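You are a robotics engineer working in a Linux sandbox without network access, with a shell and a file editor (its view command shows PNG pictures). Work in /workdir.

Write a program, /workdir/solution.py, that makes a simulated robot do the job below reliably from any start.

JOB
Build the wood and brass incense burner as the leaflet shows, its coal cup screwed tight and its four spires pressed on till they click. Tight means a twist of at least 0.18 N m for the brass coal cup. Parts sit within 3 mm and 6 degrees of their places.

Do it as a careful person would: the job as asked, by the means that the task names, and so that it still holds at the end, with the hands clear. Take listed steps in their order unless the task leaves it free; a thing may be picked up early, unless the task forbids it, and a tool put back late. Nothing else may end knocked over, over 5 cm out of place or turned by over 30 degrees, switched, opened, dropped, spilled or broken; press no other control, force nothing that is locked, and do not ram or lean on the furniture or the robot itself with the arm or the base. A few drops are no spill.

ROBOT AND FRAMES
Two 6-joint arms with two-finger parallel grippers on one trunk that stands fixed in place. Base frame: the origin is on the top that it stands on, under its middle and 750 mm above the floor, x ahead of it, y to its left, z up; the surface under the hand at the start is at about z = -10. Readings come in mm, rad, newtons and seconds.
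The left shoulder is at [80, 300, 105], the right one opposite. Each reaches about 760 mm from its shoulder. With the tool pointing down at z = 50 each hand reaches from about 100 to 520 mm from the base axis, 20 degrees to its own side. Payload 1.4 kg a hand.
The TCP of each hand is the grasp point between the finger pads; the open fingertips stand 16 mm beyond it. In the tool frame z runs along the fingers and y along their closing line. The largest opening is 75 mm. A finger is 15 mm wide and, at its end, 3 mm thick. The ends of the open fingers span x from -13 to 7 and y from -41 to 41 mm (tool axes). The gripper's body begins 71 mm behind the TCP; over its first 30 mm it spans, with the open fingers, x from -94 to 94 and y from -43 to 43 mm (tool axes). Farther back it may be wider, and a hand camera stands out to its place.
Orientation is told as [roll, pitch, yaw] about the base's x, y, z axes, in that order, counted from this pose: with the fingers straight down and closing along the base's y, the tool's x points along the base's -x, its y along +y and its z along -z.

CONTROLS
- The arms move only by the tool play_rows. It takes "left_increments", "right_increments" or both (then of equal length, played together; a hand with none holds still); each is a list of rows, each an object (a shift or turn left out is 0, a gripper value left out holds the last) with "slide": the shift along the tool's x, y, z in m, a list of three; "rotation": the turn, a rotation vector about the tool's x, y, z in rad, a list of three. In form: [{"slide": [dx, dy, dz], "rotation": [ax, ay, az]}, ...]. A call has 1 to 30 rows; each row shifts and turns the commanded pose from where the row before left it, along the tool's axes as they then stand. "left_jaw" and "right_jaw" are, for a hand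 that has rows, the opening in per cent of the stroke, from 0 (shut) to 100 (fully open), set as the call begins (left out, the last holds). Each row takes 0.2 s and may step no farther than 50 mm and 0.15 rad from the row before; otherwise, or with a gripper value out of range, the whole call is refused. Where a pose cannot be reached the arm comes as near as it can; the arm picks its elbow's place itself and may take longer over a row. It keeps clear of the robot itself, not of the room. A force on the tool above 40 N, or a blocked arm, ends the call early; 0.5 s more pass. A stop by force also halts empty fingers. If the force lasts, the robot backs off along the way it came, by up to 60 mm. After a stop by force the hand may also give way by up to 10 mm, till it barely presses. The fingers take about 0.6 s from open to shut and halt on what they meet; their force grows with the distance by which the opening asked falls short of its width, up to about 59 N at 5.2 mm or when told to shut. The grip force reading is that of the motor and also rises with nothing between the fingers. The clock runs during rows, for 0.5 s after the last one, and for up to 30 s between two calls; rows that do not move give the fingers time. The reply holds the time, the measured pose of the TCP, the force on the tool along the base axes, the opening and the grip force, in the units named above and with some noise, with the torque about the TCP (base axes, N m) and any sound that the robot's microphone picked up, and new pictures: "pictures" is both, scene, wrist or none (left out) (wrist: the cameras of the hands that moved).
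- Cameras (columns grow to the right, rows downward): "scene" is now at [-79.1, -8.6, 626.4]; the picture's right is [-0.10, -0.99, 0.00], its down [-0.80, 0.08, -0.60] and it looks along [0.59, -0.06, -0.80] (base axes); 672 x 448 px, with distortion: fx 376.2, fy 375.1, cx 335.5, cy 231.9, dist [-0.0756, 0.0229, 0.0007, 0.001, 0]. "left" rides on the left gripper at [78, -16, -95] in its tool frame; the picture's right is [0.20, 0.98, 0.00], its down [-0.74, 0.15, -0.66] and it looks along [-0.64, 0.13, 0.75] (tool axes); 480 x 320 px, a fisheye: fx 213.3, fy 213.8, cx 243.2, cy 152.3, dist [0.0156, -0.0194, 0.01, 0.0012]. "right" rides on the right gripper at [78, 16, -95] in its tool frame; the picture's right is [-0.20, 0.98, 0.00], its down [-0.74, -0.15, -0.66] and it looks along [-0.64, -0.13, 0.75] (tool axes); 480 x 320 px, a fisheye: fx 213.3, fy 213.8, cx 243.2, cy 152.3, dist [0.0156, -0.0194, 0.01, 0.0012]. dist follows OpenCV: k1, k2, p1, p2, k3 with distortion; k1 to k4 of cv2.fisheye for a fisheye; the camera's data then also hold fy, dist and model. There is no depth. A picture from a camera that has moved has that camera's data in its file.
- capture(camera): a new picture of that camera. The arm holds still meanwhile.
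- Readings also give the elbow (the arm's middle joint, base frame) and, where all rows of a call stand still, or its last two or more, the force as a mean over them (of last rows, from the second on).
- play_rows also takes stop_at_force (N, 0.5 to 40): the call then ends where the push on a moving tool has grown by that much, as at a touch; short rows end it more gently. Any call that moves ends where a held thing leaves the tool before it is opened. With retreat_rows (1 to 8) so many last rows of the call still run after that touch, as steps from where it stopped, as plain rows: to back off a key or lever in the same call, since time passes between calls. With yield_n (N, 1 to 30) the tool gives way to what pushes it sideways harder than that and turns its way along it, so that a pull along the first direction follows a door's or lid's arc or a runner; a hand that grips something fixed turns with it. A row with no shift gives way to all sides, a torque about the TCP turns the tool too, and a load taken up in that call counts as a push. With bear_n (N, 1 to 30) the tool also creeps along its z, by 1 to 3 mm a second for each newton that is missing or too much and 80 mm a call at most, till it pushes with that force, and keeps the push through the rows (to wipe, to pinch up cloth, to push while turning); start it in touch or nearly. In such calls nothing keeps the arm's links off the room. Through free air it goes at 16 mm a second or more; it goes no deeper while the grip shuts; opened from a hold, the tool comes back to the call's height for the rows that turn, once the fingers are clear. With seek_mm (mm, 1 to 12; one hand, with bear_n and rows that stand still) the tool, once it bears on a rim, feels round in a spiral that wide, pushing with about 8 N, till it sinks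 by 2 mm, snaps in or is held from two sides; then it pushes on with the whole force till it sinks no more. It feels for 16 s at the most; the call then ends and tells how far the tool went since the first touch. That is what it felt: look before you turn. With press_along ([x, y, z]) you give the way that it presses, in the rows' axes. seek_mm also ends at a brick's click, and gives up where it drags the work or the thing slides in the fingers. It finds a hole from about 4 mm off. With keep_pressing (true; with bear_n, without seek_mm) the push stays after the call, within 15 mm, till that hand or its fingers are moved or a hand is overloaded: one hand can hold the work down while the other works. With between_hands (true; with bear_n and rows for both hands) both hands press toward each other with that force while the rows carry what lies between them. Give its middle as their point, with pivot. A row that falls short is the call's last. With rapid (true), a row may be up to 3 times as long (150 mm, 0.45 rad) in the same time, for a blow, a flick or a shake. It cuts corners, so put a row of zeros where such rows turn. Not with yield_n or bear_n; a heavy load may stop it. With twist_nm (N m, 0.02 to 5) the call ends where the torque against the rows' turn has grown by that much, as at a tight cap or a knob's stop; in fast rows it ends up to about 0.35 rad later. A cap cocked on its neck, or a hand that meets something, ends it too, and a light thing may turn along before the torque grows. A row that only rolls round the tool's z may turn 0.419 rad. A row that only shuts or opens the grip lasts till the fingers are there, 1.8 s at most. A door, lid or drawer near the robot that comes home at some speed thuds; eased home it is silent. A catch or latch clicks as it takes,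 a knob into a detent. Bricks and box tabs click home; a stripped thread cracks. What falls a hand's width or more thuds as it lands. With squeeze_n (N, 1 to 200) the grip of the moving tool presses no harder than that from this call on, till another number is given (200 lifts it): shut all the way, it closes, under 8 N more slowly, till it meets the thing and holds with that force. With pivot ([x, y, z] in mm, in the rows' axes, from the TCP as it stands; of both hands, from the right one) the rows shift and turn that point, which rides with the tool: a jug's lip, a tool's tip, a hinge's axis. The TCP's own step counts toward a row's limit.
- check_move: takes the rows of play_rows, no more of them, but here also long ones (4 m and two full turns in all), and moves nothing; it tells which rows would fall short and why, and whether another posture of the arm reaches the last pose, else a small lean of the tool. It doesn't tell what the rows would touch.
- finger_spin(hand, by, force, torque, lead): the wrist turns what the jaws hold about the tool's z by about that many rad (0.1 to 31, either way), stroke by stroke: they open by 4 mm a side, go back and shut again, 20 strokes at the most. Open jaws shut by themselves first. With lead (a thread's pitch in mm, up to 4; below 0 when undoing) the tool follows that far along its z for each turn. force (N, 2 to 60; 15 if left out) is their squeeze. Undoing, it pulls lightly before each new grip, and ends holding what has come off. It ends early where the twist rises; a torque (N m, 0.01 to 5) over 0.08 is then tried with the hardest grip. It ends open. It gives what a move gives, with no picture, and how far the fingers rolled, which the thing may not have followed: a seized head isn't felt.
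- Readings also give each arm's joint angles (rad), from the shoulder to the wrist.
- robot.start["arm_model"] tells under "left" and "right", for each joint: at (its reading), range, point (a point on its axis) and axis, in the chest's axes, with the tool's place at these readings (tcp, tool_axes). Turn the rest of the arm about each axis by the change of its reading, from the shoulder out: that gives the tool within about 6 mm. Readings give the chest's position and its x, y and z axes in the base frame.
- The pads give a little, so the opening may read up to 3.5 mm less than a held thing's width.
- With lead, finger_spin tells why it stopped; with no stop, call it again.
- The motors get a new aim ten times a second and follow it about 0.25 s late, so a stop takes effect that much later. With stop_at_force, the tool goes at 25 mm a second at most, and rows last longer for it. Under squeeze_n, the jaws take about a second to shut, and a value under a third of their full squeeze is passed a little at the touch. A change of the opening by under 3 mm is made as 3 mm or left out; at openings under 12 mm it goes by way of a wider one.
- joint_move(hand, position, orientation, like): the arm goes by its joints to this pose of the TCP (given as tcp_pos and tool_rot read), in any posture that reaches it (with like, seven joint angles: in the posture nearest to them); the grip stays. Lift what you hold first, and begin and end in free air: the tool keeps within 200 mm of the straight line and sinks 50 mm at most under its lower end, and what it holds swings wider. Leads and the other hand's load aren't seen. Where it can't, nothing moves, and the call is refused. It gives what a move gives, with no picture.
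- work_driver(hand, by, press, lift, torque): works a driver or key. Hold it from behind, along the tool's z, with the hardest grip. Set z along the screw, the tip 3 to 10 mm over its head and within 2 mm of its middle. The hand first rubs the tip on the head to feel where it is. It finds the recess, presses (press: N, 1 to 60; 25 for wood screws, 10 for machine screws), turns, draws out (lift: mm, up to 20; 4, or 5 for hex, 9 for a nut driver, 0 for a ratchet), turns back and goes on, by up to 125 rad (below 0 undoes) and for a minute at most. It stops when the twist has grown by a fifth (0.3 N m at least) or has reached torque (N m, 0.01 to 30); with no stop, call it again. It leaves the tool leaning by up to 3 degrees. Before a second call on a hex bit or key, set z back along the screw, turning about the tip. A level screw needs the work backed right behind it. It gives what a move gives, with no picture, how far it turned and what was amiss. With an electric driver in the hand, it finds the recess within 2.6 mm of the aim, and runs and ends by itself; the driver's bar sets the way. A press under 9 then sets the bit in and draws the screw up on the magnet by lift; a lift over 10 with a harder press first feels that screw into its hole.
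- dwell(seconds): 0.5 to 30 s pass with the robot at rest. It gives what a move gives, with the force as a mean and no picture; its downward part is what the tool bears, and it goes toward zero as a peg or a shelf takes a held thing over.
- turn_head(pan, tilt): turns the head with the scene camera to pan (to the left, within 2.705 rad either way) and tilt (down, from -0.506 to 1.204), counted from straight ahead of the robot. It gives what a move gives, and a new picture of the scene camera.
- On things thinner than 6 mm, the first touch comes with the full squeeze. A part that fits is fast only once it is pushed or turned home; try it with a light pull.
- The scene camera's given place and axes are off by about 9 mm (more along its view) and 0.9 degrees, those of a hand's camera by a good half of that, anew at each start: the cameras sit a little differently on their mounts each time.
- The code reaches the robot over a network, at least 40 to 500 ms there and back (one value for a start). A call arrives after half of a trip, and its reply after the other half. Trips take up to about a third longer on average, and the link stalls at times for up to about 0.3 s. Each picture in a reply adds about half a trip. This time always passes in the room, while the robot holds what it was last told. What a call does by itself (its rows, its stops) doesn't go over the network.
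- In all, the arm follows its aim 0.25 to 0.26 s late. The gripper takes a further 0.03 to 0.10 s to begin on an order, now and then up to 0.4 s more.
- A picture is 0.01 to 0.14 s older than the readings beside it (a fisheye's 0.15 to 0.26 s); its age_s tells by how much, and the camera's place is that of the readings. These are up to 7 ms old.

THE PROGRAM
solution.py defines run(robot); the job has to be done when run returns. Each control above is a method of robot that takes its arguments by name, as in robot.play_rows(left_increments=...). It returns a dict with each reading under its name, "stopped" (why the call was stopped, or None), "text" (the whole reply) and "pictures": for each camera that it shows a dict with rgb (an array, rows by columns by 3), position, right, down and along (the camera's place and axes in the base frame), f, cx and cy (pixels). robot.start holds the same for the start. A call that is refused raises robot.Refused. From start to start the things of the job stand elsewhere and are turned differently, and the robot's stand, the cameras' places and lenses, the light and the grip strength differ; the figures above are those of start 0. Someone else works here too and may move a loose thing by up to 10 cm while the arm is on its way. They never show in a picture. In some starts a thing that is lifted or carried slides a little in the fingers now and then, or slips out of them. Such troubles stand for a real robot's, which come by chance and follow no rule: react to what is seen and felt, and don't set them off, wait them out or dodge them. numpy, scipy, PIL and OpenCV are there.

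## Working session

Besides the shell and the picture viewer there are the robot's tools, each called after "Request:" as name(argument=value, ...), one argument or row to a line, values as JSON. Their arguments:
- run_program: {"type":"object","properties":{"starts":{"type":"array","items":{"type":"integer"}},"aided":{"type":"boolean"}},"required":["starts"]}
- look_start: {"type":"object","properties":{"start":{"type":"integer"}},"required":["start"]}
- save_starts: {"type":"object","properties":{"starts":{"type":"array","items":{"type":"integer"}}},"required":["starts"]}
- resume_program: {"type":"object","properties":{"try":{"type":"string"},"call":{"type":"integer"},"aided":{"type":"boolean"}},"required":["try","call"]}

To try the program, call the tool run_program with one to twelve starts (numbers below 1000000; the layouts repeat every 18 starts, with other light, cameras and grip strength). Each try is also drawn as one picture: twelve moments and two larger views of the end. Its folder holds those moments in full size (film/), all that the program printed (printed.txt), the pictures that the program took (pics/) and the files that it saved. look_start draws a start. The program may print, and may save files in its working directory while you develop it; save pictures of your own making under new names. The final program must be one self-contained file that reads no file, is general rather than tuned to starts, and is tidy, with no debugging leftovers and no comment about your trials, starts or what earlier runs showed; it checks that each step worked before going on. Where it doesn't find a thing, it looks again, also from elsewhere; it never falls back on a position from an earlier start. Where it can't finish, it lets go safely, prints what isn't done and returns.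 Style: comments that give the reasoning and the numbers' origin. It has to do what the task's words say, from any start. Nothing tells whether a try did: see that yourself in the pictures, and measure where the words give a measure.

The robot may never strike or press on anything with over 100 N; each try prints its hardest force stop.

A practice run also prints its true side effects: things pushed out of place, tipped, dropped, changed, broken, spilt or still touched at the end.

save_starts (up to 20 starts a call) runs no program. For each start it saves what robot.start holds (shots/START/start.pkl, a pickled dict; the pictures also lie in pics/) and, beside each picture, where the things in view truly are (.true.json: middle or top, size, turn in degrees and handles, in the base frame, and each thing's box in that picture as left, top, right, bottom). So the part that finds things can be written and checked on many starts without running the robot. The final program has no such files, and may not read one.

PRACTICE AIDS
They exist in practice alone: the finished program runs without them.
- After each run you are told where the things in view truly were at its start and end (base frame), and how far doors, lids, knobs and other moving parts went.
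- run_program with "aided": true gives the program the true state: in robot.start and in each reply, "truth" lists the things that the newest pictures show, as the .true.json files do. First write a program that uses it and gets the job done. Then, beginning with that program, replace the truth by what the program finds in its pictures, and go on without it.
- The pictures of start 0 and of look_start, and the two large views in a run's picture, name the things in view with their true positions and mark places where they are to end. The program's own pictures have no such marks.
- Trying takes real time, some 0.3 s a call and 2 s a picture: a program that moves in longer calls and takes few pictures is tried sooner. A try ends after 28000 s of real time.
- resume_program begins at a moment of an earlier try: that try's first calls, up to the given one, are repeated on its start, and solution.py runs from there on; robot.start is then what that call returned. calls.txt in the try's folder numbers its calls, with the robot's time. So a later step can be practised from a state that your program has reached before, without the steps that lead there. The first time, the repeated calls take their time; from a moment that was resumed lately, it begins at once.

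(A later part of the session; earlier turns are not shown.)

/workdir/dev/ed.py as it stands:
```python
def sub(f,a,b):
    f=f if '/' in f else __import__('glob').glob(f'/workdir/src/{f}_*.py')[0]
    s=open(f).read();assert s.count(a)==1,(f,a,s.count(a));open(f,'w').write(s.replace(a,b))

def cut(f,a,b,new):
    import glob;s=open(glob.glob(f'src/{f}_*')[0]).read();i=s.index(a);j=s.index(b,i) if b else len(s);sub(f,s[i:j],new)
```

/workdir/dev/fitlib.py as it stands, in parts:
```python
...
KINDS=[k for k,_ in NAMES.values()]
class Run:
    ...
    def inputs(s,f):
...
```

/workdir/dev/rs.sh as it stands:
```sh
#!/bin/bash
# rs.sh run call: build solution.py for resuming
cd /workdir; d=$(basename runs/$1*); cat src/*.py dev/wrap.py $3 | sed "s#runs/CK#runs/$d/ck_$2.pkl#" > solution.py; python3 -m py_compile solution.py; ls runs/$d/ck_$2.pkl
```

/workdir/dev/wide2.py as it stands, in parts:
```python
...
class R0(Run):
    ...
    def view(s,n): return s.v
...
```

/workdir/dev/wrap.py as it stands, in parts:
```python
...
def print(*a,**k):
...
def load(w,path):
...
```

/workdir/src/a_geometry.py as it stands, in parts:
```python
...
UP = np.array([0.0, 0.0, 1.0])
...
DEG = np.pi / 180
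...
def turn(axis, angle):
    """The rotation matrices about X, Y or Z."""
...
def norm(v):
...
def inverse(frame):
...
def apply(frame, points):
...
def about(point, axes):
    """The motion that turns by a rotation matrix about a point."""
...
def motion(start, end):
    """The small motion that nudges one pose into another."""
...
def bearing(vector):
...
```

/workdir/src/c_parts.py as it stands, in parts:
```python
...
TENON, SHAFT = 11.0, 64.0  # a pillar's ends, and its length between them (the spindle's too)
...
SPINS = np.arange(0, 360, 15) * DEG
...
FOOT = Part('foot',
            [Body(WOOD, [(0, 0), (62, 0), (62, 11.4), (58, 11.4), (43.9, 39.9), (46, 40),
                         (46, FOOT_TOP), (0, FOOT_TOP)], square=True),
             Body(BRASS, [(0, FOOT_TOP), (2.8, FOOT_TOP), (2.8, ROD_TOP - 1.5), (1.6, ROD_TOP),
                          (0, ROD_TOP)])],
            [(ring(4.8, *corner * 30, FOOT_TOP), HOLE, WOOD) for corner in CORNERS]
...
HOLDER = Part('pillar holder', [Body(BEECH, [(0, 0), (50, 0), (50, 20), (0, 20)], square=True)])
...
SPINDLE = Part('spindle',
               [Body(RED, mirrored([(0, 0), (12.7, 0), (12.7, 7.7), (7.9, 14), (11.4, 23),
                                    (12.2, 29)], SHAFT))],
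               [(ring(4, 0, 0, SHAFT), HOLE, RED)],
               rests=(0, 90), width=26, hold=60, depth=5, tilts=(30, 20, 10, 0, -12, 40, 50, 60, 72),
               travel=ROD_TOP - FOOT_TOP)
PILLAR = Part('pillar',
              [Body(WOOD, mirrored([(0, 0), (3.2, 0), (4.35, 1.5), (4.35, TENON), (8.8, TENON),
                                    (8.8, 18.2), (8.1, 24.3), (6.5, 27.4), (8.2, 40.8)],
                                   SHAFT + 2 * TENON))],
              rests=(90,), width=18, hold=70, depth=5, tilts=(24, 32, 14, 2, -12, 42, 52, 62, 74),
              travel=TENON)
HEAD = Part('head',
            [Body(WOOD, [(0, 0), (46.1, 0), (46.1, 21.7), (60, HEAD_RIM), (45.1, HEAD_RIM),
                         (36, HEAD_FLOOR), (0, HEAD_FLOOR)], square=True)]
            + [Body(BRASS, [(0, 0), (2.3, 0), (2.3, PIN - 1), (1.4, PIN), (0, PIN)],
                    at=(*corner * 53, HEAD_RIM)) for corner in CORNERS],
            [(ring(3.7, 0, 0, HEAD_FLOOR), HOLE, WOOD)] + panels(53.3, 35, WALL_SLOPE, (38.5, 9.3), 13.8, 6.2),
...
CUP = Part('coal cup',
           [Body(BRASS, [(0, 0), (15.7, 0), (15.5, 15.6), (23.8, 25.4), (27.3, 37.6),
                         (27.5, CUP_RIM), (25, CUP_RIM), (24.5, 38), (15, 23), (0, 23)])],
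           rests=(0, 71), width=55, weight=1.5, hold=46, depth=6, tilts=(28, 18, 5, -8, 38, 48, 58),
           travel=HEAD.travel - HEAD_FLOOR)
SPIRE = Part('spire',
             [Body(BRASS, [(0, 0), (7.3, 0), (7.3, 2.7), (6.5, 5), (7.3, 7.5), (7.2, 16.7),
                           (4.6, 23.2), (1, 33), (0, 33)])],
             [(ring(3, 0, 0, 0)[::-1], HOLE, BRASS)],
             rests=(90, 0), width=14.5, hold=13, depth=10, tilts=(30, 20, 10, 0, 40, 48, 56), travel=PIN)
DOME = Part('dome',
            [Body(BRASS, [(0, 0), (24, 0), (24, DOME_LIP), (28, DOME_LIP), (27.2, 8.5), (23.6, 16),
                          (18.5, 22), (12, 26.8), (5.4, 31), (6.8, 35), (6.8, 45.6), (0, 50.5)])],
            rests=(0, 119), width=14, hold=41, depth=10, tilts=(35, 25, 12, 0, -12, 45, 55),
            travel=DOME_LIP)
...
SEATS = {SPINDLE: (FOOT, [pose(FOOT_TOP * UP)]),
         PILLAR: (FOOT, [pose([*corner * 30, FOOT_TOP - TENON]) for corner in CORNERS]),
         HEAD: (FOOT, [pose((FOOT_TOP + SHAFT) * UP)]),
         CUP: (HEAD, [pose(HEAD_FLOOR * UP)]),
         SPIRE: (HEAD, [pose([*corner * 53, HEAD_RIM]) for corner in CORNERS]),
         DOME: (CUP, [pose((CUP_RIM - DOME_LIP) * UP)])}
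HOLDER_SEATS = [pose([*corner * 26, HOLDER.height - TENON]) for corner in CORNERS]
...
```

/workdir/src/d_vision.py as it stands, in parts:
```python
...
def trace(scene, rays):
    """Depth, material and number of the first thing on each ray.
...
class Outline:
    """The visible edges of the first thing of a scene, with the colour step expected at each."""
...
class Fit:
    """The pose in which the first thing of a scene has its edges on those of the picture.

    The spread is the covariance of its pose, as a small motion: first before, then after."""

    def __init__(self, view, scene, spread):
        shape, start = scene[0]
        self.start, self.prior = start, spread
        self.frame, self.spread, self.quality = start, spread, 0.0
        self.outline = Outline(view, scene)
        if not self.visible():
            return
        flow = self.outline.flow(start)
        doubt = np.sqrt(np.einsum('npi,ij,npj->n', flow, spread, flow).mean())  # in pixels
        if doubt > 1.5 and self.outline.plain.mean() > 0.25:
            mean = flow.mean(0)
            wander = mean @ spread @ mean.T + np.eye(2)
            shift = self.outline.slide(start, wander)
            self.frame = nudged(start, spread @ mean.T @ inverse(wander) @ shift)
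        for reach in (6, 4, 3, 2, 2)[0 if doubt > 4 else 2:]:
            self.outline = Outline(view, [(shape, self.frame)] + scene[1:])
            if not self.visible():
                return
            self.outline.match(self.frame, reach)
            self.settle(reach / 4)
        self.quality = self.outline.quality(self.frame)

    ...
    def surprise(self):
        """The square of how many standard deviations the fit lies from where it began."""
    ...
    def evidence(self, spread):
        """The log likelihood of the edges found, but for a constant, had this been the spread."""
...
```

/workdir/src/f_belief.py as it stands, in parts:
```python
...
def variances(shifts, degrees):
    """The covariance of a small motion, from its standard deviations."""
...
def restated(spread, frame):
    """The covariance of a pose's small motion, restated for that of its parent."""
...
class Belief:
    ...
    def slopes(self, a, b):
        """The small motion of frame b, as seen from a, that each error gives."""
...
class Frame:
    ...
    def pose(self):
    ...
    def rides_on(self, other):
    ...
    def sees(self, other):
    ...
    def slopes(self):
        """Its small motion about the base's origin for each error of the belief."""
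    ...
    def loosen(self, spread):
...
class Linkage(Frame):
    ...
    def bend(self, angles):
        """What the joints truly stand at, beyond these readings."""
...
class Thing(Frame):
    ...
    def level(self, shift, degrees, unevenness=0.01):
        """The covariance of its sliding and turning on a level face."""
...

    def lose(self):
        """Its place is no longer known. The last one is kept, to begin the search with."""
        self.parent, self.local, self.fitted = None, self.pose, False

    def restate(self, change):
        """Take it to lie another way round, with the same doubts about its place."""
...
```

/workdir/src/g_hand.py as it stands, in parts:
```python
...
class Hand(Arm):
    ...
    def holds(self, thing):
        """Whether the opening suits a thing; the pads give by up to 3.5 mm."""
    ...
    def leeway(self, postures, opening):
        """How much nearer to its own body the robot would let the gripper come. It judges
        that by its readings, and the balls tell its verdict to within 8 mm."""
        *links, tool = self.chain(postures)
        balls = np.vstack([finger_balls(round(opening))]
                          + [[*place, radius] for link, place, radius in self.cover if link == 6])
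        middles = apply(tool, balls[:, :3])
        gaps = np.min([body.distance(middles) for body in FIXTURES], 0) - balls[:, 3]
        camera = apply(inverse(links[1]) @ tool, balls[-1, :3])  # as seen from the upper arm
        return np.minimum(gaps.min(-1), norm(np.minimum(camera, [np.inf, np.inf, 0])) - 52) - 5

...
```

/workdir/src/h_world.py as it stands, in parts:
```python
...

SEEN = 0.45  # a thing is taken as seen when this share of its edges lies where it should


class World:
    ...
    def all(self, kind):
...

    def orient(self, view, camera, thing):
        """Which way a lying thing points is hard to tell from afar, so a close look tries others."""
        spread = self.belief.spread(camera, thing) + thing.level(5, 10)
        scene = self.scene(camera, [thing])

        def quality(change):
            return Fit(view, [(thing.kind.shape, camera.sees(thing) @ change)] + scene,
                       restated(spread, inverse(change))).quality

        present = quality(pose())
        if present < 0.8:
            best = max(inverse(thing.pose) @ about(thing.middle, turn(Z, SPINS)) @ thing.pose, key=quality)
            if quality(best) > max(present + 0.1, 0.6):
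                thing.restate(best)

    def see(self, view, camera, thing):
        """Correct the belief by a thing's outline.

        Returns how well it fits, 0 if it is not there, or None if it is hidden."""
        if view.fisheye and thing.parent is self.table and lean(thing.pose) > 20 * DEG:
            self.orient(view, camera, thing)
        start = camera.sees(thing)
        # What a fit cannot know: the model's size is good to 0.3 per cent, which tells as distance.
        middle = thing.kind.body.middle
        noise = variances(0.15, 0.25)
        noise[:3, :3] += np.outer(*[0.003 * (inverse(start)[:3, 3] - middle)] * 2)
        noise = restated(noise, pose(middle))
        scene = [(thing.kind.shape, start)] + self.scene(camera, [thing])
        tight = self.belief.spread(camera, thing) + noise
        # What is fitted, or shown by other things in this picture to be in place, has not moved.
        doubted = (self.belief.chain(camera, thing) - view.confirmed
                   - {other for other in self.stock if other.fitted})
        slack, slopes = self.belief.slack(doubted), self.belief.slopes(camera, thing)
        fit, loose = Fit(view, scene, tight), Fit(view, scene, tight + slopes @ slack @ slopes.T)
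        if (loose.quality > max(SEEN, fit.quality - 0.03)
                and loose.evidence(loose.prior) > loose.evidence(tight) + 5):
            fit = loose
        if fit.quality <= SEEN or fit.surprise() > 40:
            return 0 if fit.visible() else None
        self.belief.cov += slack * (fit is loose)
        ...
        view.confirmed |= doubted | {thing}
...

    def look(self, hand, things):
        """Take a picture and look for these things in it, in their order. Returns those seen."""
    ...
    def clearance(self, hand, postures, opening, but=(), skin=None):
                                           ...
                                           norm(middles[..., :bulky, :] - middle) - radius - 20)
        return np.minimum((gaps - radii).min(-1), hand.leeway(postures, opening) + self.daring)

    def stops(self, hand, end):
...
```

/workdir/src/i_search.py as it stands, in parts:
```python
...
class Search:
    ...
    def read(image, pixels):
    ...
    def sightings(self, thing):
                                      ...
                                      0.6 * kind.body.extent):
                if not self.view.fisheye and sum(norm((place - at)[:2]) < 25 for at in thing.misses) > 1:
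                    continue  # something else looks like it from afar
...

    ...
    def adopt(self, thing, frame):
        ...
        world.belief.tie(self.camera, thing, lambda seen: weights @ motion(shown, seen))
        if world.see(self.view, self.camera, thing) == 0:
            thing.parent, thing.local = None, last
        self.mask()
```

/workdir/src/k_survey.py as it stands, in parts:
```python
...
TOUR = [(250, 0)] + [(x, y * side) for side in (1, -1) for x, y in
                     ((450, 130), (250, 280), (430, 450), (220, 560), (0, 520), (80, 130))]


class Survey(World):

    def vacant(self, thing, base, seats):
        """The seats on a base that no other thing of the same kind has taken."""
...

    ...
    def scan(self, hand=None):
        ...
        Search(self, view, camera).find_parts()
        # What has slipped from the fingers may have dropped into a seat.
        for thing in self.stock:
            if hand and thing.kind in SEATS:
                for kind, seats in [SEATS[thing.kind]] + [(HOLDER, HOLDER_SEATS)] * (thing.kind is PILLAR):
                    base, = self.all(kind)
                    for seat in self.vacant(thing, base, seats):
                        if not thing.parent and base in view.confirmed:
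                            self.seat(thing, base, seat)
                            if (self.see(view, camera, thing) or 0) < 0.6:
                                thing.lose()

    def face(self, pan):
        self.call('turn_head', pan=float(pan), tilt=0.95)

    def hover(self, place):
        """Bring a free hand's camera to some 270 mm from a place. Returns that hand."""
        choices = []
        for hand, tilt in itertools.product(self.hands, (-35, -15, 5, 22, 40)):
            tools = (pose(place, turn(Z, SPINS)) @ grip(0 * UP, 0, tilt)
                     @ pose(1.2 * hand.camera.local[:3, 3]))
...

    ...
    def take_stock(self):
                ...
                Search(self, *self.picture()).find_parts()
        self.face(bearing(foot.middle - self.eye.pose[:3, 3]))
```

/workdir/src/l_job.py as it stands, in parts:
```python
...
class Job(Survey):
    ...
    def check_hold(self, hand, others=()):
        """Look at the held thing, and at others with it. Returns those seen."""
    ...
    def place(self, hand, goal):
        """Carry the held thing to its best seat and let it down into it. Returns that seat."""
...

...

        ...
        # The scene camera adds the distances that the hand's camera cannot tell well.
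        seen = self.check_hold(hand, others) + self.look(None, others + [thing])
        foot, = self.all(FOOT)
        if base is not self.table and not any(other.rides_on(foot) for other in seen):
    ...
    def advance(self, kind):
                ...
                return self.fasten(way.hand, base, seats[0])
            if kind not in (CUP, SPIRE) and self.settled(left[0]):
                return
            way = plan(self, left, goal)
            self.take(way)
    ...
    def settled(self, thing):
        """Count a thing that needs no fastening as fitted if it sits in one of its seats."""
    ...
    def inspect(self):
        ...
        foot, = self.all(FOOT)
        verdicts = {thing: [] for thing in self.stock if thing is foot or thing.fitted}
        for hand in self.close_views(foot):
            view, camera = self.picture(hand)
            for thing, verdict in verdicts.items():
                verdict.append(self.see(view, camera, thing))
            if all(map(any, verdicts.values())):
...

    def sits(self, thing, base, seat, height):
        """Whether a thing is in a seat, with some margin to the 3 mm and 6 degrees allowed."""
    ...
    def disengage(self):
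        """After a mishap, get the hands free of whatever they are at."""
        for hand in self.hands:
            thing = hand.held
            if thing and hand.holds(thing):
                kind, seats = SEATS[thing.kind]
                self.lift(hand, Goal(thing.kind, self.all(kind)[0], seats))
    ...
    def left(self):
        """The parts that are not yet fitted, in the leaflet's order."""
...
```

```bash
cd /workdir && cat > dev/qd.py <<'E'
exec(open('dev/fitlib.py').read())
import collections
Q=collections.defaultdict(list)
for d in sorted(glob.glob(sys.argv[1])):
    rec=pickle.load(open(d+'/rec.pkl','rb'));cams=[None]+[c for n,k,r in rec[1:] for c in r.get('pictures',{})];del rec
    for f in pickle.load(open(d+'/fits.pkl','rb')):
        if f.get('result') is None: continue
        k=KINDS[f['kind']];m=k.body.middle;sp=restated(f['spread'],inverse(pose(m)))
        sc=cams[f['pic']]=='scene';px=np.sqrt(sp[:3,:3].trace())/norm(apply(f['start'],m))*(376 if sc else 213)
        Q[k.name[-7:],'S' if sc else 'H',px>3.5].append(f['result'])
for k in sorted(Q): print(k,np.histogram(Q[k],[0,.1,.5,.55,.6,.65,.7,.8,1.01])[0])
E
OMP_NUM_THREADS=1 python3 dev/qd.py 'runs/050_*'
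```

```text
(' holder', 'H', np.False_) [  6   1   2   1   2   4  40 203]
(' holder', 'H', np.True_) [ 0  0  0  2  0  0  4 18]
(' holder', 'S', np.False_) [ 0  1  0  1  6  5 12 54]
(' polish', 'S', np.False_) [ 0  0  0  0  0  1  0 11]
('dome', 'H', np.False_) [ 6  2  0  2  2  0 14 84]
('dome', 'H', np.True_) [0 0 0 0 0 0 0 4]
('dome', 'S', np.False_) [ 0  0  0  0  1  1  1 57]
('foot', 'H', np.False_) [  0   1   0   2   1   5  49 563]
('foot', 'H', np.True_) [ 1  0  0  1  0  0  7 41]
('foot', 'S', np.False_) [  0   0   1   0   0   0   7 293]
('foot', 'S', np.True_) [0 0 0 0 0 0 0 1]
('head', 'H', np.False_) [  0   0   2   5   1   2  27 435]
('head', 'H', np.True_) [  2   0   0   3   0   0  35 198]
('head', 'S', np.False_) [  0   0   2   0   0   0  20 147]
('head', 'S', np.True_) [0 0 0 0 0 0 0 1]
('leaflet', 'S', np.True_) [ 0  0  0  0  1  0  0 11]
('oal cup', 'H', np.False_) [ 37  19  33  41  57  66 138  61]
('oal cup', 'H', np.True_) [ 1  1  0  1  1  0  8 11]
('oal cup', 'S', np.False_) [ 1  1  4 10 23 14 26 52]
('pillar', 'H', np.False_) [  93   14   21   48   49   82  214 1067]
('pillar', 'H', np.True_) [9 1 0 0 2 0 1 8]
('pillar', 'S', np.False_) [  6   1   1   3   6   6  50 340]
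('spindle', 'H', np.False_) [  3   1  13   8  22  24 111 175]
('spindle', 'H', np.True_) [ 1  0  0  0  0  1  2 18]
('spindle', 'S', np.False_) [  2   1   2   1   3  12  37 108]
('spire', 'H', np.False_) [106  22  25  43  55  41 104 656]
('spire', 'H', np.True_) [ 8  3  5  4  8  4 11 39]
('spire', 'S', np.False_) [ 11   0   0   0   1   1  10 288]
```

```bash
cd /workdir && cp -r src /tmp/src_050 && python3 - <<'E'
exec(open('dev/ed.py').read())
# riders move with a fit; longer schedule
sub('d','''    The spread is the covariance of its pose, as a small motion: first before, then after."""

    def __init__(self, view, scene, spread):
        shape, start = scene[0]
''','''    The spread is the covariance of its pose, as a small motion: first before, then after.
    Count is how many of the scene's first things move as one."""

    def __init__(self, view, scene, spread, count=1):
        start = scene[0][1]
''')
sub('d','''        for reach in (6, 4, 3, 2, 2)[0 if doubt > 4 else 2:]:
            self.outline = Outline(view, [(shape, self.frame)] + scene[1:])
''','''        for reach in (9, 6) * (doubt > 12) + (6, 4) * (doubt > 4) + (3, 2, 2):
            moved = [(shape, self.frame @ inverse(start) @ frame) for shape, frame in scene[:count]]
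            self.outline = Outline(view, moved + scene[count:])
''')
sub('d',"doubt = np.sqrt(np.einsum('npi,ij,npj->n', flow, spread, flow).mean())  # in pixels","doubt = float(np.einsum('npi,ij,npj->n', flow, spread, flow).mean()) ** 0.5  # in pixels")
sub('h','''SEEN = 0.45  # a thing is taken as seen when this share of its edges lies where it should
''','''# A thing counts as seen if the first share of its edges lies where it should: brass often
# shows no more. Chance and half-right fits stay under the second.
SEEN, SURE = 0.45, 0.64
''')
cut('h','    def orient(self','    def see(self','''    def orient(self, view, camera, thing, changes, leeway):
        """If a thing fits the picture badly, try it in poses that are changed in these ways."""
        spread, scene = self.belief.spread(camera, thing) + leeway, self.scene(camera, [thing])

        def quality(change):
            return Fit(view, [(thing.kind.shape, camera.sees(thing) @ change)] + scene,
                       restated(spread, inverse(change))).quality

        present = quality(pose())
        if present < 0.8:
            best = max(changes, key=quality)
            if quality(best) > max(present + 0.1, 0.6):
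                thing.loosen(leeway)
                thing.restate(best)

''')
sub('h','''            self.orient(view, camera, thing)
''','''            # Which way a lying thing points is hard to tell from afar.
            turns = inverse(thing.pose) @ about(thing.middle, turn(Z, SPINS)) @ thing.pose
            self.orient(view, camera, thing, turns, thing.level(5, 10))
''')
sub('h','''        scene = [(thing.kind.shape, start)] + self.scene(camera, [thing])
''','''        family = [thing] + [other for other in self.things if other.parent.rides_on(thing)]
        scene = [(each.kind.shape, camera.sees(each)) for each in family] + self.scene(camera, family)
''')
sub('h','''        fit, loose = Fit(view, scene, tight), Fit(view, scene, tight + slopes @ slack @ slopes.T)
        if (loose.quality > max(SEEN, fit.quality - 0.03)
''','''        fit, loose = (Fit(view, scene, spread, len(family))
                      for spread in (tight, tight + slopes @ slack @ slopes.T))
        # The square things set the arms' errors for all that follows, so more is asked of them.
        needed = SURE if view.fisheye and thing.kind in (FOOT, HEAD, HOLDER) else SEEN
        if (loose.quality > max(needed, fit.quality - 0.03)
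''')
sub('h','if fit.quality <= SEEN or fit.surprise() > 40:','if fit.quality <= needed or fit.surprise() > 40:')
sub('h','''        return np.minimum((gaps - radii).min(-1), hand.leeway(postures, opening) + self.daring)
''','''        # The robot keeps some 8 mm off its own body, but only by its readings.
        return np.min([(gaps - radii).min(-1), hand.leeway(postures, opening) + self.daring,
                       hand.leeway(postures + hand.linkage.bend(postures), opening) + 8], 0)
''')
sub('g','''        """How much nearer to its own body the robot would let the gripper come. It judges
        that by its readings, and the balls tell its verdict to within 8 mm."""''','''        """How much nearer to its own body the robot would let the gripper come, to 8 mm."""''')
# phantoms
sub('i','''        if world.see(self.view, self.camera, thing) == 0:
            thing.parent''','''        quality = world.see(self.view, self.camera, thing)
        if not quality and (quality == 0 or self.view.fisheye):  # from afar it may be too small
            thing.parent''')
cut('k','        # What has slipped from the fingers may have dropped','    def face(self','''        for thing in self.stock:
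            if hand and thing.kind in SEATS and not thing.parent:
                self.try_seats(view, camera, thing)

    def try_seats(self, view, camera, thing):
        """What has got away from the fingers may have dropped into a seat."""
        for kind, seats in [SEATS[thing.kind]] + [(HOLDER, HOLDER_SEATS)] * (thing.kind is PILLAR):
            base, = self.all(kind)
            for seat in self.vacant(thing, base, seats) if base in view.confirmed else ():
                last = thing.local
                self.seat(thing, base, seat)
                if thing.kind is PILLAR:
                    self.orient(view, camera, thing, WEDGED, variances([1, 1, 2], 4))
                if (self.see(view, camera, thing) or 0) > 0.6 + 0.05 * thing.missed(thing.middle):
                    return
                thing.parent, thing.local = None, last

''')
sub('k','''class Survey(World):
''','''# A pillar that has hopped in its socket may stick there on the end of its tenon, leaning.
WEDGED = np.concatenate([pose((TENON - 3) * UP, turn(Z, SPINS[::step]) @ turn(Y, tilt * DEG))
                         for tilt, step in ((11, 3), (21, 2))])


class Survey(World):
''')
sub('k',''', (80, 130))]


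#''',''', (80, 130))]
#''')
sub('f','''    def lose(self):''','''    def missed(self, place):
        """How often a close look has not shown it near a place."""
        return sum(norm((place - at)[:2]) < 25 for at in self.misses)

    def lose(self):''')
sub('i','sum(norm((place - at)[:2]) < 25 for at in thing.misses) > 1','thing.missed(place) > 1')
sub('k','def hover(self, place):','def hover(self, place, hands=None):')
sub('k','itertools.product(self.hands, (-35,','itertools.product(hands or self.hands, (-35,')
sub('k','''        self.face(bearing(foot.middle - self.eye.pose[:3, 3]))
''','''        self.face(bearing(foot.middle - self.eye.pose[:3, 3]))
        # A hand may be 30 mm off its readings. It learns that from on high, over a large thing.
        for hand in self.hands:
            for thing in self.all(FOOT) + self.all(HEAD) + self.all(HOLDER):
                with contextlib.suppress(Mishap):
                    if thing.known and self.look(self.hover(thing.middle + 90 * UP, [hand]), [thing]):
                        break
''')
sub('l','''            if kind not in (CUP, SPIRE) and self.settled(left[0]):
                return
''','''            # Dark wood on dark wood may fool the eye, so a pillar is always put in by hand.
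            if kind in (SPINDLE, HEAD, DOME) and self.settled(left[0]):
                return
''')
cut('l','            for thing, verdict in verdicts.items():\n                verdict.append','    def sits(self','''            for thing in list(verdicts):
                quality = self.see(view, camera, thing)
                if quality is not None:
                    verdicts[thing] += 1 if quality else -1
                    if quality > SURE:
                        del verdicts[thing]
            if not verdicts:
                return
        for thing, verdict in verdicts.items():
            if foot.known and verdict < 0:
                thing.lose()

''')
sub('l','verdicts = {thing: [] for','verdicts = {thing: 0 for')
sub('l','''        seen = self.check_hold(hand, others) + self.look(None, others + [thing])
''','''        seen = self.check_hold(hand, others) + self.look(None, others + [thing])
''')
sub('l','''        for hand in self.hands:
            thing = hand.held
            if thing and hand.holds(thing):''','''        for hand in self.hands:
            hand.linkage.loosen(hand.linkage.slack)  # a wrong fit may have misled it
            thing = hand.held
            if thing and hand.holds(thing):''')
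E
dev/rs.sh 053_start72 551; cat dev/lg.sh; grep -n "adopt\|TRUE\|MISHAP" runs/053_start72/log.txt | tail -8
```

```text
runs/053_start72/ck_551.pkl
#!/bin/bash
# short log: lg.sh run from to
cd /workdir; awk -v a=${2:-0} -v b=${3:-99999} '$1>=a && $1<=b' runs/$1*/log.txt | grep -v -E "${4:-^[0-9]+ [0-9]+s (n|x|reach|left|right) }" | cut -c1-${5:-190}
275:452 497s TRUE pill(393,-143,76 y-66 t0)
280:467 512s TRUE foot(409,-105,66 y-172 t0) pill(448,-116,52 y-71 t92) spin(409,-104,76 y172 t0)
284:471 516s MISHAP next
298:489 547s TRUE pill(376,-76,97 y-96 t1)
316:509 566s TRUE pill(375,-80,76 y-97 t0)
326:547 602s TRUE foot(408,-108,66 y-173 t0) pill(452,-132,52 y126 t93) spin(408,-108,77 y156 t0)
327:548 604s TRUE foot(404,-102,66 y-173 t0) pill(465,-168,2 y106 t93) pill(480,-226,-1 y178 t90) spin(404,-102,76 y155 t0)
329:549 605s TRUE pill(377,-87,80 y-71 t19) pill(465,-169,-1 y106 t90) pill(497,-227,-1 y-2 t90)
```

Request:
resume_program(
  try="053_start72",
  call=551,
  aided=true,
)

```text
start 72: the program ran to its end; ended at 1864 s after 762 calls; force stops 0; side effects: none; picture: runs/054_start72/film.png
truly, at the start (base frame, mm): incense burner foot middle [413.0, -102.0, 66.0], turned -170.0 degrees; turned pillar middle [277.0, 87.0, 42.0], turned -111.0 degrees; turned pillar middle [258.0, 39.0, 42.0], turned -111.0 degrees; turned pillar middle [229.0, 106.0, 42.0], turned -111.0 degrees; turned pillar middle [210.0, 58.0, 42.0], turned -111.0 degrees; red middle spindle middle [366.0, 84.0, 22.0], turned -139.0 degrees; incense burner head middle [461.0, -376.0, 18.0], turned 179.0 degrees; pierced brass dome middle [296.0, -210.0, 15.0], turned -116.0 degrees; brass coal cup middle [469.0, -571.0, 17.0], turned -158.0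 degrees; brass corner spire middle [430.0, 195.0, -2.0], turned 36.0 degrees; brass corner spire middle [381.0, 141.0, -2.0], turned -1.0 degrees; brass corner spire middle [352.0, 25.0, -2.0], turned 36.0 degrees; brass corner spire middle [261.0, -52.0, -2.0], turned -51.0 degrees; pillar holder middle [244.0, 73.0, 0.0], turned -111.0 degrees; leaflet middle [639.0, -33.0, 123.0], turned -94.0 degrees; tin of brass polish middle [703.0, -534.0, 4.0], turned -75.0 degrees
truly, at the end (base frame, mm): incense burner foot middle [404.0, -100.0, 66.0], turned -175.0 degrees; turned pillar middle [436.0, -127.0, 76.0], turned -57.0 degrees; turned pillar middle [432.0, -68.0, 76.0], turned -148.0 degrees; turned pillar middle [371.0, -73.0, 76.0], turned -124.0 degrees; turned pillar middle [377.0, -133.0, 76.0], turned -88.0 degrees; red middle spindle middle [404.0, -100.0, 76.0], turned 144.0 degrees; incense burner head middle [404.0, -100.0, 136.0], turned -85.0 degrees; pierced brass dome middle [404.0, -100.0, 202.0], turned -97.0 degrees; brass coal cup middle [404.0, -100.0, 157.0], turned -130.0 degrees; brass corner spire middle [452.0, -44.0, 173.0], turned 140.0 degrees; brass corner spire middle [461.0, -149.0, 173.0], turned 95.0 degrees; brass corner spire middle [348.0, -52.0, 173.0], turned -109.0 degrees; brass corner spire middle [356.0, -157.0, 173.0], turned 154.0 degrees
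BUILT
```

```bash
cd /workdir && dev/sm.sh 054; dev/lg.sh 054 551 720 | grep -v "lower\|upright" | cut -c1-150 | head -40; dev/rs.sh 053_start76 423
```

```text
== runs/054_start72
|557 pil1 r1.7 t24 h0.8 u0.4/0 |594 pil2 l1.9 t77 h-0.7 u0.2/0 |633 pil0 r2.1 t64 !stopped: stopped in row 1 
  **647 the right arm stopped: stopped in row 15 (right hand): the held thing left the tool; the commanded pose is now** |651 pil0 r2.8 t77 h1. u0.8/1 u0.4/1 |693 pil3 r7.1T t103 h0.9 H |727 pil3 r1.4 
  **731 the pillar is not where it was  ** |736 pil3 r0.9 t77 h0.7 u0.2/1 |775 hea r0.2 t31 h-0.3 |815 cup r1.3 t28 h3.8 |1003 spi3 l1.2 t90 h0.9 |1043 spi3 r2.8 t30 h0.2 !snap   |1085 spi2 l1.3 t90 h0.8 t30 !snap   |1146 spi0 l1.5 
  **1149 the spire needs another grip  ** |1150 spi0 l1.8 t77 h0.5 t40 !snap   |1214 spi1 l4.4 t103 h-0. t30 !snap   |1279 dom r0.2 t35 h-0.2 1313 1864s END cpu 149.12
552 0s TRUE pill(355,26,-1 y148 t90) pill(465,-169,-1 y106 t90) pill(497,-227,-1 y-2 t90) spir(381,141,-2 y-1 t90) spir(336,50,-2 y-57 t90) spir(261,-
552 0s   pic1 l: foot+92(0.1,0.0) spind+78(0.1,-0.1)
553 0s   pic2 l: foot+92(0.0,0.0) dome+94(0.6,0.6) spind+76(0.0,-0.0) pilla0+85(0.8,1.0)
553 0s adopt pilla0 [ 494.7 -213.5 8.8] 90 True
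554 620s   pic3 s:
555 620s   pic4 l: foot+92(0.2,0.0) pilla1+76(0.0,-0.3) dome+95(0.1,0.2) spind+93(0.1,-0.0) pilla2-12 pilla2-12 pilla2-9 pilla3-12 pilla3-12 pilla3-9
556 620s   pic5 s: foot+83(0.9,0.0) head+76(0.5,0.8) holde+70(0.4,0.4) pilla0+98(0.7,-0.3) pilla1+63(0.4,0.9) cup+94(0.3,0.5) dome+98(0.1,0.1) spire1+
556 620s adopt pilla2 [351.8 33.6 8.8] 90 True
556 620s adopt pilla3 [ 463.8 -155.6 8.8] 90 True
557 631s   pic6 s:
557 631s ADVANCE pillar
557 631s plan pilla1 right 1.73 None 0.1
562 644s   pic7 r: foot+88(3.0,-0.6) pilla1+0(0.1,-0.2) pilla3+91(1.0,0.1) spind+79(0.1,-0.3)
564 646s   pic8 r: foot+89(0.7,0.4) pilla1+0(0.1,-0.2) pilla3+94(0.3,0.0) spind+72(0.1,-0.3)
566 649s   pic9 r: foot+91(0.1,0.4) pilla1+63(0.0,-0.1) pilla3+96(0.2,0.0) spind+75(0.1,-0.2)
569 655s grasp right pilla1 tilt 23.79 push [ 0. -0.2 0.8] tz 14 -40 F [ 0.4 0.6 -0.4] w 16.7
571 657s   pic10 r: pilla1+78(0.3,0.1)
571 657s place right pilla1 
572 662s TRUE pill(436,-130,105 y-55 t0)
574 663s   pic11 r: foot+77(0.5,-0.1) pilla0+79(1.3,-0.4) pilla3+90(0.0,0.1) spind+66(0.1,-0.3) pilla1+80(0.3,0.1)
575 663s   pic12 s: foot+88(0.1,0.2) pilla0+97(0.3,-0.1) pilla3+94(0.1,-0.0)
577 665s   pic13 r: foot+70(0.0,0.5) pilla0+73(0.5,-0.2) pilla3+96(0.0,0.1) spind+74(0.1,-0.1) pilla1+86(0.1,0.0)
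590 681s   pic14 r: foot+71(0.5,0.3) pilla0+69(0.5,-0.1) pilla3+94(0.0,0.1) spind+69(0.2,-0.4) pilla1+83(0.0,0.1)
591 684s TRUE pill(436,-128,76 y-55 t0)
593 686s   pic15 r: foot+80(0.5,0.4) pilla1+84(0.4,0.1) pilla3+93(0.3,0.1) spind+73(0.1,-0.2)
593 686s sits pilla1 True [-0.4 0.3 -0.1] 0.4
594 686s   pic16 r: foot+78(0.0,0.1) spind+72(0.0,-0.1) pilla1+86(0.1,0.2)
594 686s ADVANCE pillar
594 686s plan pilla2 left 1.92 None 0.38
599 701s   pic17 l: foot+92(4.2,-0.0) holde+94(3.9,-1.4) pilla2+80(0.2,0.2) spire1+79(0.4,0.1) spire2+81(0.2,0.1) spire3+96(0.1,0.0)
601 704s   pic18 l: foot+96(0.3,1.0) holde+91(1.1,-0.0) pilla2+81(0.1,0.0) spire1+96(0.4,0.1) spire2+69(0.1,0.0) spire3+100(0.1,-0.0)
603 707s   pic19 l: foot+93(0.8,1.3) holde+91(0.6,0.1) pilla2+81(0.1,0.0) spire1+100(0.3,0.1) spire2+85(0.0,0.0) spire3+100(0.1,-0.0)
606 713s grasp left pilla2 tilt 77.01 push [ 0.5 0.4 -0.9] tz 31 -30 F [ 0.7 -1.2 -0. ] w 16.7
608 715s   pic20 l: pilla2+91(0.4,0.1)
608 715s place left pilla2 
609 724s TRUE pill(442,-35,212 y-140 t54)
610 728s TRUE pill(429,-67,106 y-146 t2)
612 729s   pic21 l: foot+87(1.7,2.9) pilla1+94(0.2,-0.0) pilla3+94(0.7,-0.6) spind+99(0.5,0.2) pilla2+81(0.2,-0.1)
613 729s   pic22 s: foot+91(0.1,0.1) pilla1+83(0.1,0.0) pilla3+97(0.1,0.0) spind+86(0.0,0.0) pilla2+93(0.0,0.0)
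615 732s   pic23 l: foot+84(2.5,0.8) pilla1+97(0.2,-0.1) pilla3+90(0.3,-0.2) spind+95(0.3,0.1) pilla2+81(0.1,-0.1)
runs/053_start76/ck_423.pkl
```

Request:
resume_program(
  try="053_start76",
  call=423,
  aided=true,
)

```text
start 76: the program ran to its end; ended at 1108 s after 274 calls; force stops 0; side effects: mab pillar2 is still touched; picture: runs/055_start76/film.png
truly, at the start (base frame, mm): incense burner foot middle [284.0, -118.0, 73.0], turned 11.0 degrees; turned pillar middle [373.0, 164.0, 50.0], turned -90.0 degrees; turned pillar middle [373.0, 112.0, 50.0], turned -90.0 degrees; turned pillar middle [321.0, 164.0, 50.0], turned -90.0 degrees; turned pillar middle [321.0, 112.0, 50.0], turned -90.0 degrees; red middle spindle middle [359.0, 292.0, 30.0], turned -28.0 degrees; incense burner head middle [249.0, -399.0, 26.0], turned -147.0 degrees; pierced brass dome middle [513.0, -202.0, 23.0], turned 109.0 degrees; brass coal cup middle [522.0, -103.0, 25.0], turned 49.0 degrees; brass corner spire middle [335.0, -11.0, 6.0], turned -158.0 degrees; brass corner spire middle [323.0, 239.0, 6.0], turned 90.0 degrees; brass corner spire middle [158.0, 38.0, 6.0], turned 113.0 degrees; brass corner spire middle [310.0, 316.0, 6.0], turned 32.0 degrees; pillar holder middle [347.0, 138.0, 8.0], turned -90.0 degrees; leaflet middle [597.0, 206.0, 131.0], turned -107.0 degrees; tin of brass polish middle [647.0, -496.0, 12.0], turned -84.0 degrees
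truly, at the end (base frame, mm): incense burner foot middle [282.0, -134.0, 73.0], turned 9.0 degrees; turned pillar middle [316.0, -159.0, 84.0], turned 127.0 degrees; turned pillar middle [307.0, -100.0, 84.0], turned -32.0 degrees; turned pillar middle [86.0, -186.0, 43.0], turned -115.0 degrees; turned pillar middle [257.0, -169.0, 84.0], turned -64.0 degrees; red middle spindle middle [283.0, -134.0, 84.0], turned -98.0 degrees; incense burner head middle [249.0, -399.0, 26.0], turned -147.0 degrees; pierced brass dome middle [513.0, -202.0, 23.0], turned 109.0 degrees; brass coal cup middle [522.0, -103.0, 25.0], turned 49.0 degrees; brass corner spire middle [335.0, -11.0, 6.0], turned -158.0 degrees; brass corner spire middle [323.0, 239.0, 6.0], turned 90.0 degrees; brass corner spire middle [158.0, 38.0, 6.0], turned 113.0 degrees; brass corner spire middle [310.0, 316.0, 6.0], turned 32.0 degrees; pillar holder middle [346.0, 137.0, 8.0], turned -90.0 degrees
FAILURE too many moves have failed
```

```bash
cd /workdir && dev/sm.sh 055
```

```text
== runs/055_start76
|429 pil0 r1.7 
  **438 the pillar needs another grip  ** |442 pil0 r2.0 
  **447 the pillar is not where it was  ** H |456 pil2 r2.4 t64 h-0.4 u0.2/0 |491 pil3 l1.0 t77 h1.3 u0.5/1 u6.6/1 u0.2/4 |550 pil0 r3.9 t64 h0.6 u0.2/179 |584 pil1 r7.6 !right hand out of reach,  !right hand out of reach,  !right hand out of reach,  
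  **588 the right arm stopped: row 2 (row 2: the arm would meet the robot's body; short by 3.0 mm and 0.087 rad)  ** |592 pil1 l7.1 !left hand out of reach, a 
  **600 the left arm stopped: row 2 (row 2: the arm would meet the robot's body; short by 8.0 mm and 0.0 rad)  ** |604 pil1 l5.9 !left hand out of reach, a !left hand out of reach, a !left hand out of reach, a 
  **607 the left arm stopped: row 1 (row 1: the arm would meet the robot's body; short by 5.0 mm and 0.035 rad)  ** |610 pil1 l8.0 !left hand out of reach, a !left hand out of reach, a !left hand out of reach, a 
  **613 the left arm stopped: row 1 (row 1: the arm would meet the robot's body; short by 4.0 mm and 0.035 rad)  ** |616 pil1 r9.6 !right hand out of reach,  !right hand out of reach,  !right hand out of reach,  
  **623 the right arm stopped: row 1 (row 1: the arm would meet the robot's body; short by 6.0 mm and 0.052 rad)  ** |626 pil1 l10. !left hand out of reach, a !left hand out of reach, a !left hand out of reach, a 
  **633 the left arm stopped: row 1 (row 1: the arm would meet the robot's body; short by 6.0 mm and 0.035 rad)  ** |636 pil1 r10. !right hand out of reach,  !right hand out of reach,  !right hand out of reach,  
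  **643 the right arm stopped: row 1 (row 1: the arm would meet the robot's body; short by 3.0 mm and 0.035 rad)  ** |646 pil1 r12. !right hand out of reach,  !right hand out of reach,  !right hand out of reach,  
  **649 the right arm stopped: row 1 (row 1: the arm would meet the robot's body; short by 4.0 mm and 0.035 rad)  ** |652 pil1 l12. !left hand out of reach, a 
  **660 the left arm stopped: row 2 (row 2: the arm would meet the robot's body; short by 3.0 mm and 0.0 rad)  ** |664 pil1 l13. 
  **665 joint_move was refused: it found no way there; nothing moved  ** !left hand out of reach, a 
  **667 the left arm stopped: row 1 (row 1: the arm would meet the robot's body; short by 4.0 mm and 0.0 rad)  ** !left hand out of reach, a 
  **669 the left arm stopped: row 1 (row 1: the arm would meet the robot's body; short by 7.0 mm and 0.0 rad)  ** |671 pil1 r13. 
  **676 joint_move was refused: it found no way there; nothing moved  ** t64 !right hand out of reach,  !right hand out of reach,  !right hand out of reach,  
  **688 the right arm stopped: row 1 (row 1: the arm would meet the robot's body; short by 17.0 mm and 0.0 rad)  ** !right hand out of reach,  
  **689 the right arm stopped: row 1 (row 1: the arm would meet the robot's body; short by 3.0 mm and 0.0 rad)  ** 
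  **689 too many moves have failed  ** !right hand out of reach,  !right hand out of reach,  !right hand out of reach,  
  **692 the right arm stopped: row 1 (row 1: the arm would meet the robot's body; short by 4.0 mm and 0.017 rad)  ** !right hand out of reach,  !right hand out of reach,  !right hand out of reach,  
  **695 the right arm stopped: row 1 (row 1: the arm would meet the robot's body; short by 20.0 mm and 0.017 rad)  ** 695 1108s END cpu 111.7
```

```bash
cd /workdir && dev/lg.sh 055 503 549 "zzz" 210 | grep -v " n off"; dev/lg.sh 055 423 456 "zzz" 170
```

```text
504 731s reach 3 [-0.1 -0.9 0.1] push [ 2. -0.5 -2.6]
505 734s grasp left pilla3 tilt 77.31 push [ 2.1 -0.5 -2.2] tz 74 20 F [ 0.4 -1.7 0.1] w 16.8
507 736s   pic33 l: pilla3+95(1.4,-0.4)
507 736s place left pilla3 
508 745s TRUE pill(291,-57,163 y-33 t7)
509 748s TRUE pill(310,-94,111 y-32 t1)
511 749s   pic34 l: foot+92(1.8,0.1) pilla2+70(0.3,0.4) spind+58(0.4,0.2) pilla3+85(0.2,0.3)
512 749s   pic35 s: foot+93(0.1,0.1) pilla2+93(0.1,0.0) spind+92(0.0,-0.0) spire1+82(0.0,0.0) pilla3+92(0.3,0.1)
513 752s reach 1 [ 0.1 -0.5 0.1] push [ 0.1 -1.1 -0.9]
514 752s   pic36 l: foot+88(0.5,-0.1) pilla2+69(0.1,-0.0) spind+63(0.2,0.0) pilla3+78(0.1,0.0)
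518 757s reach 4 [0.2 0.3 0.5] push [ 0.4 -1.2 -0.9]
518 757s lower off [-0.2 0.2 14.5] [ 0.1 -0. -0.1] push [ 0.4 -1.2 -0.9] tz -16 20 F [ 0.3 -1.1 -0.2] w 16.7 sd [0.9 0.8 0.9 0.3 0.6 2. ]
528 772s lowered None off [ 2.7 -2. 1.3] [ 0.1 -0.7 0.6] push [-0.4 0.1 -1.9] tz 32 60 F [0.6 0.8 2. ] w 16.7
529 772s   pic37 l: foot+73(0.5,-0.1) pilla2+67(0.2,-0.1) spind+65(0.2,-0.1) pilla3+69(0.1,-0.1)
529 772s upright? [ 0.3 -0.3 1.4] 0.53 sd [0.7 0.2 0.2 0.2 0.7 2. ] push [-0.4 0.1 -1.8] true [(86.0, 1)]
537 781s reach 8 [ 0.2 -0.6 1.2] push [-0.5 0.3 -0.1]
538 781s   pic38 l: foot+75(0.8,0.3) pilla2+68(0.2,-0.1) spind+68(0.0,-0.1) pilla3+66(0.8,-4.4)
538 781s upright? [ 9.8 -0.6 -0.3] 6.68 sd [2.8 0.7 0.6 0.5 1.8 2.5] push [-0.5 0.3 -0.1] true [(84.0, 1)]
540 784s TRUE foot(282,-134,73 y10 t0) pill(316,-159,84 y127 t0) spin(283,-133,84 y-98 t0)
543 788s reach 5 [-0.2 0.1 1. ] push [-0.1 -1.6 -0.5]
544 788s   pic39 l: foot+78(2.7,4.6) pilla2-25 spind+59(0.4,-0.2) pilla3+47(0.1,-0.3)
544 788s upright? [ 5.4 -1.2 -0. ] 0.23 sd [1.5 0.5 0.4 0.4 0.9 2.6] push [-0.1 -1.6 -0.5] true [(85.0, 4)]
545 790s TRUE pill(307,-100,84 y-32 t0)
547 792s   pic40 l: foot+100(2.2,-0.2) pilla2+60(1.0,-0.1) pilla3-35 spind+88(0.3,0.5)
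548 792s   pic41 s: foot+91(0.8,-0.5) pilla2+94(0.1,-0.0) pilla3+93(4.7,0.2) spind+87(0.1,0.0)
548 792s sits pilla3 True [0.8 1.7 0.3] 1.56
549 792s   pic42 l: foot+93(0.0,0.0) spind+84(0.0,0.1) pilla2+55(0.0,-0.0) pilla3-46
424 0s TRUE pill(245,1,7 y-90 t90) pill(80,-187,7 y-114 t90) pill(449,-70,7 y137 t90) spir(323,239,6 y90 t90) spir(158,38,6 y113 t90)
424 0s   pic1 l: foot+86(0.1,0.1) spind+88(0.1,-0.0)
425 0s   pic2 l: foot+86(0.1,0.0) holde+99(0.4,-0.2) spind+87(0.0,-0.0) spire1+94(0.1,-0.0) pilla0+87(0.6,-0.1)
425 0s adopt pilla0 [451.6 -78. 8.8] 90 True
426 561s   pic3 s:
427 561s   pic4 l: foot+86(0.3,0.1) holde+99(0.0,0.0) spind+87(0.1,-0.0) spire1+89(0.1,0.0) pilla1-3 pilla1-20 pilla1-2 pilla1-4 pilla1-3 pilla1-1 pilla1-10 pilla2-3 pill
428 561s   pic5 s: foot+91(0.1,0.0) head+88(0.5,-0.9) holde+96(0.4,0.2) pilla0+93(0.5,-0.4) spind+0(0.0,0.0) spire1+76(0.0,0.0) spire2+73(0.2,0.1) pilla1+96(1.1,0.4)
428 561s adopt pilla1 [ 79. -189.8 8.8] 90 True
428 561s adopt pilla2 [ 45.4 -75.3 8.8] 90 True
428 561s adopt pilla3 [248. -3.6 8.8] 90 True
429 584s   pic6 s:
429 584s ADVANCE pillar
429 584s plan pilla0 right 1.75 None 0.64
434 597s TRUE spir(310,316,6 y32 t90)
434 597s   pic7 r: foot+78(2.3,0.2) pilla0+75(1.1,-0.3) cup+62(0.6,0.1)
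436 601s   pic8 r: foot+74(0.5,0.2) pilla0+62(0.2,-0.1) cup+81(0.1,-0.0)
438 605s   pic9 r: foot+83(0.4,0.4) pilla0+61(0.5,0.2) cup+81(0.2,-0.1)
438 605s MISHAP the pillar needs another grip
438 605s DISENGAGE
441 611s   pic10 r: foot+72(2.8,-3.3)
442 611s   pic11 s: spind+94(0.1,-0.0)
442 611s ADVANCE pillar
442 611s plan pilla0 right 2.02 None 0.68
445 615s   pic12 r: foot+82(0.7,-0.7) pilla0+62(13.5,2.5) cup+47(5.9,-8.0)
447 619s   pic13 r: foot+77(0.4,0.1) pilla0-26 cup-20 spire1+70(1.2,0.8)
447 619s MISHAP the pillar is not where it was
447 619s DISENGAGE
449 624s   pic14 r: foot+82(0.6,-0.8)
450 624s   pic15 s: spind+89(0.1,-0.0)
451 624s   pic16 r: foot+80(0.2,-0.1) holde+92(5.0,1.8) pilla3+77(0.6,-0.0) cup-10 dome+47(3.8,-5.7) spire1+81(0.2,0.1) pilla0-24 pilla0-31 pilla0-12 pilla0-25
452 624s   pic17 s: foot+94(0.0,0.1) head+89(0.0,0.0) holde+100(0.2,0.0) pilla1+98(0.0,0.0) pilla2+100(0.0,-0.0) pilla3+99(0.1,0.0) dome+100(4.4,4.5) spind+86(0.0,-0.0) s
452 624s hover [444.8 -66.1 60. ]
455 639s   pic18 r: foot+81(2.7,2.2) cup+74(7.5,2.2) dome+93(0.7,0.8) pilla0+77(1.9,-0.0)
455 639s adopt pilla0 [450.7 -75.7 8.8] 90 True
456 642s   pic19 s:
456 642s ADVANCE pillar
456 642s plan pilla2 right 2.44 None 0.64
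```

```bash
cd /workdir && cat > dev/lo.py <<'E'
exec(open('dev/fitlib.py').read())
n=0
for d in sorted(glob.glob(sys.argv[1])):
    R=Run(d[5:])
    for i,f in enumerate(R.fits):
        if not f.get('result'): continue
        m=motion(f['start'],f['end']);k=KINDS[f['kind']]
        if m@inverse(f['spread']+variances(.3,.4))@m<14: continue
        v,sc,sp=R.inputs(f);a=Fit(v,sc,sp);b=Fit(v,sc,sp+f['slack'])
        if not(b.quality>max(SEEN,a.quality-.03) and b.evidence(b.prior)>b.evidence(sp)+5): continue
        n+=1
        if b.quality<.75: print(d[14:],f['n'],f['pic'],'H' if v.fisheye else 'S',k.name[-6:],'held' if f['held'] else 'table' if f['table'] else 'seat',f'{a.quality:.2f} {b.quality:.2f}',len(b.outline.points),f"{norm(apply(f['start'],k.body.middle)-apply(f['end'],k.body.middle)):.1f}mm {norm(m[3:5])/DEG:.1f}d",end=' | ')
print(n)
E
OMP_NUM_THREADS=1 python3 dev/lo.py 'runs/050_*'; python3 dev/ov.py 055 9,12,38,42 - 0.75 2
```

```text
1010 140 41 H pillar held 0.28 0.71 144 3.8mm 2.1d | 1010 439 95 H spire held 0.27 0.58 80 5.0mm 5.9d | 1013 8 2 S eaflet table 0.49 0.61 261 17.8mm 1.1d | 1015 324 107 S holder table 0.58 0.58 141 4.2mm 0.0d | 64 52 27 H pillar seat 0.49 0.74 87 2.3mm 2.0d | 66 105 29 H pillar held 0.07 0.57 49 5.2mm 1.6d | 66 108 30 H spire table 0.12 0.63 52 5.9mm 1.2d | 66 115 32 H foot table 0.56 0.71 186 6.4mm 0.4d | 66 254 75 H pillar table 0.03 0.48 45 20.8mm 60.3d | 66 349 102 H pillar seat 0.11 0.48 48 4.9mm 4.1d | 66 436 137 H head table 0.39 0.68 51 23.5mm 0.8d | 66 609 209 H pillar seat 0.28 0.52 100 3.0mm 2.7d | 66 919 254 H spire seat 0.57 0.66 68 3.7mm 2.7d | 66 1025 272 H spire seat 0.34 0.69 73 2.8mm 2.2d | 70 263 77 H head seat 0.47 0.60 66 13.8mm 0.6d | 72
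```

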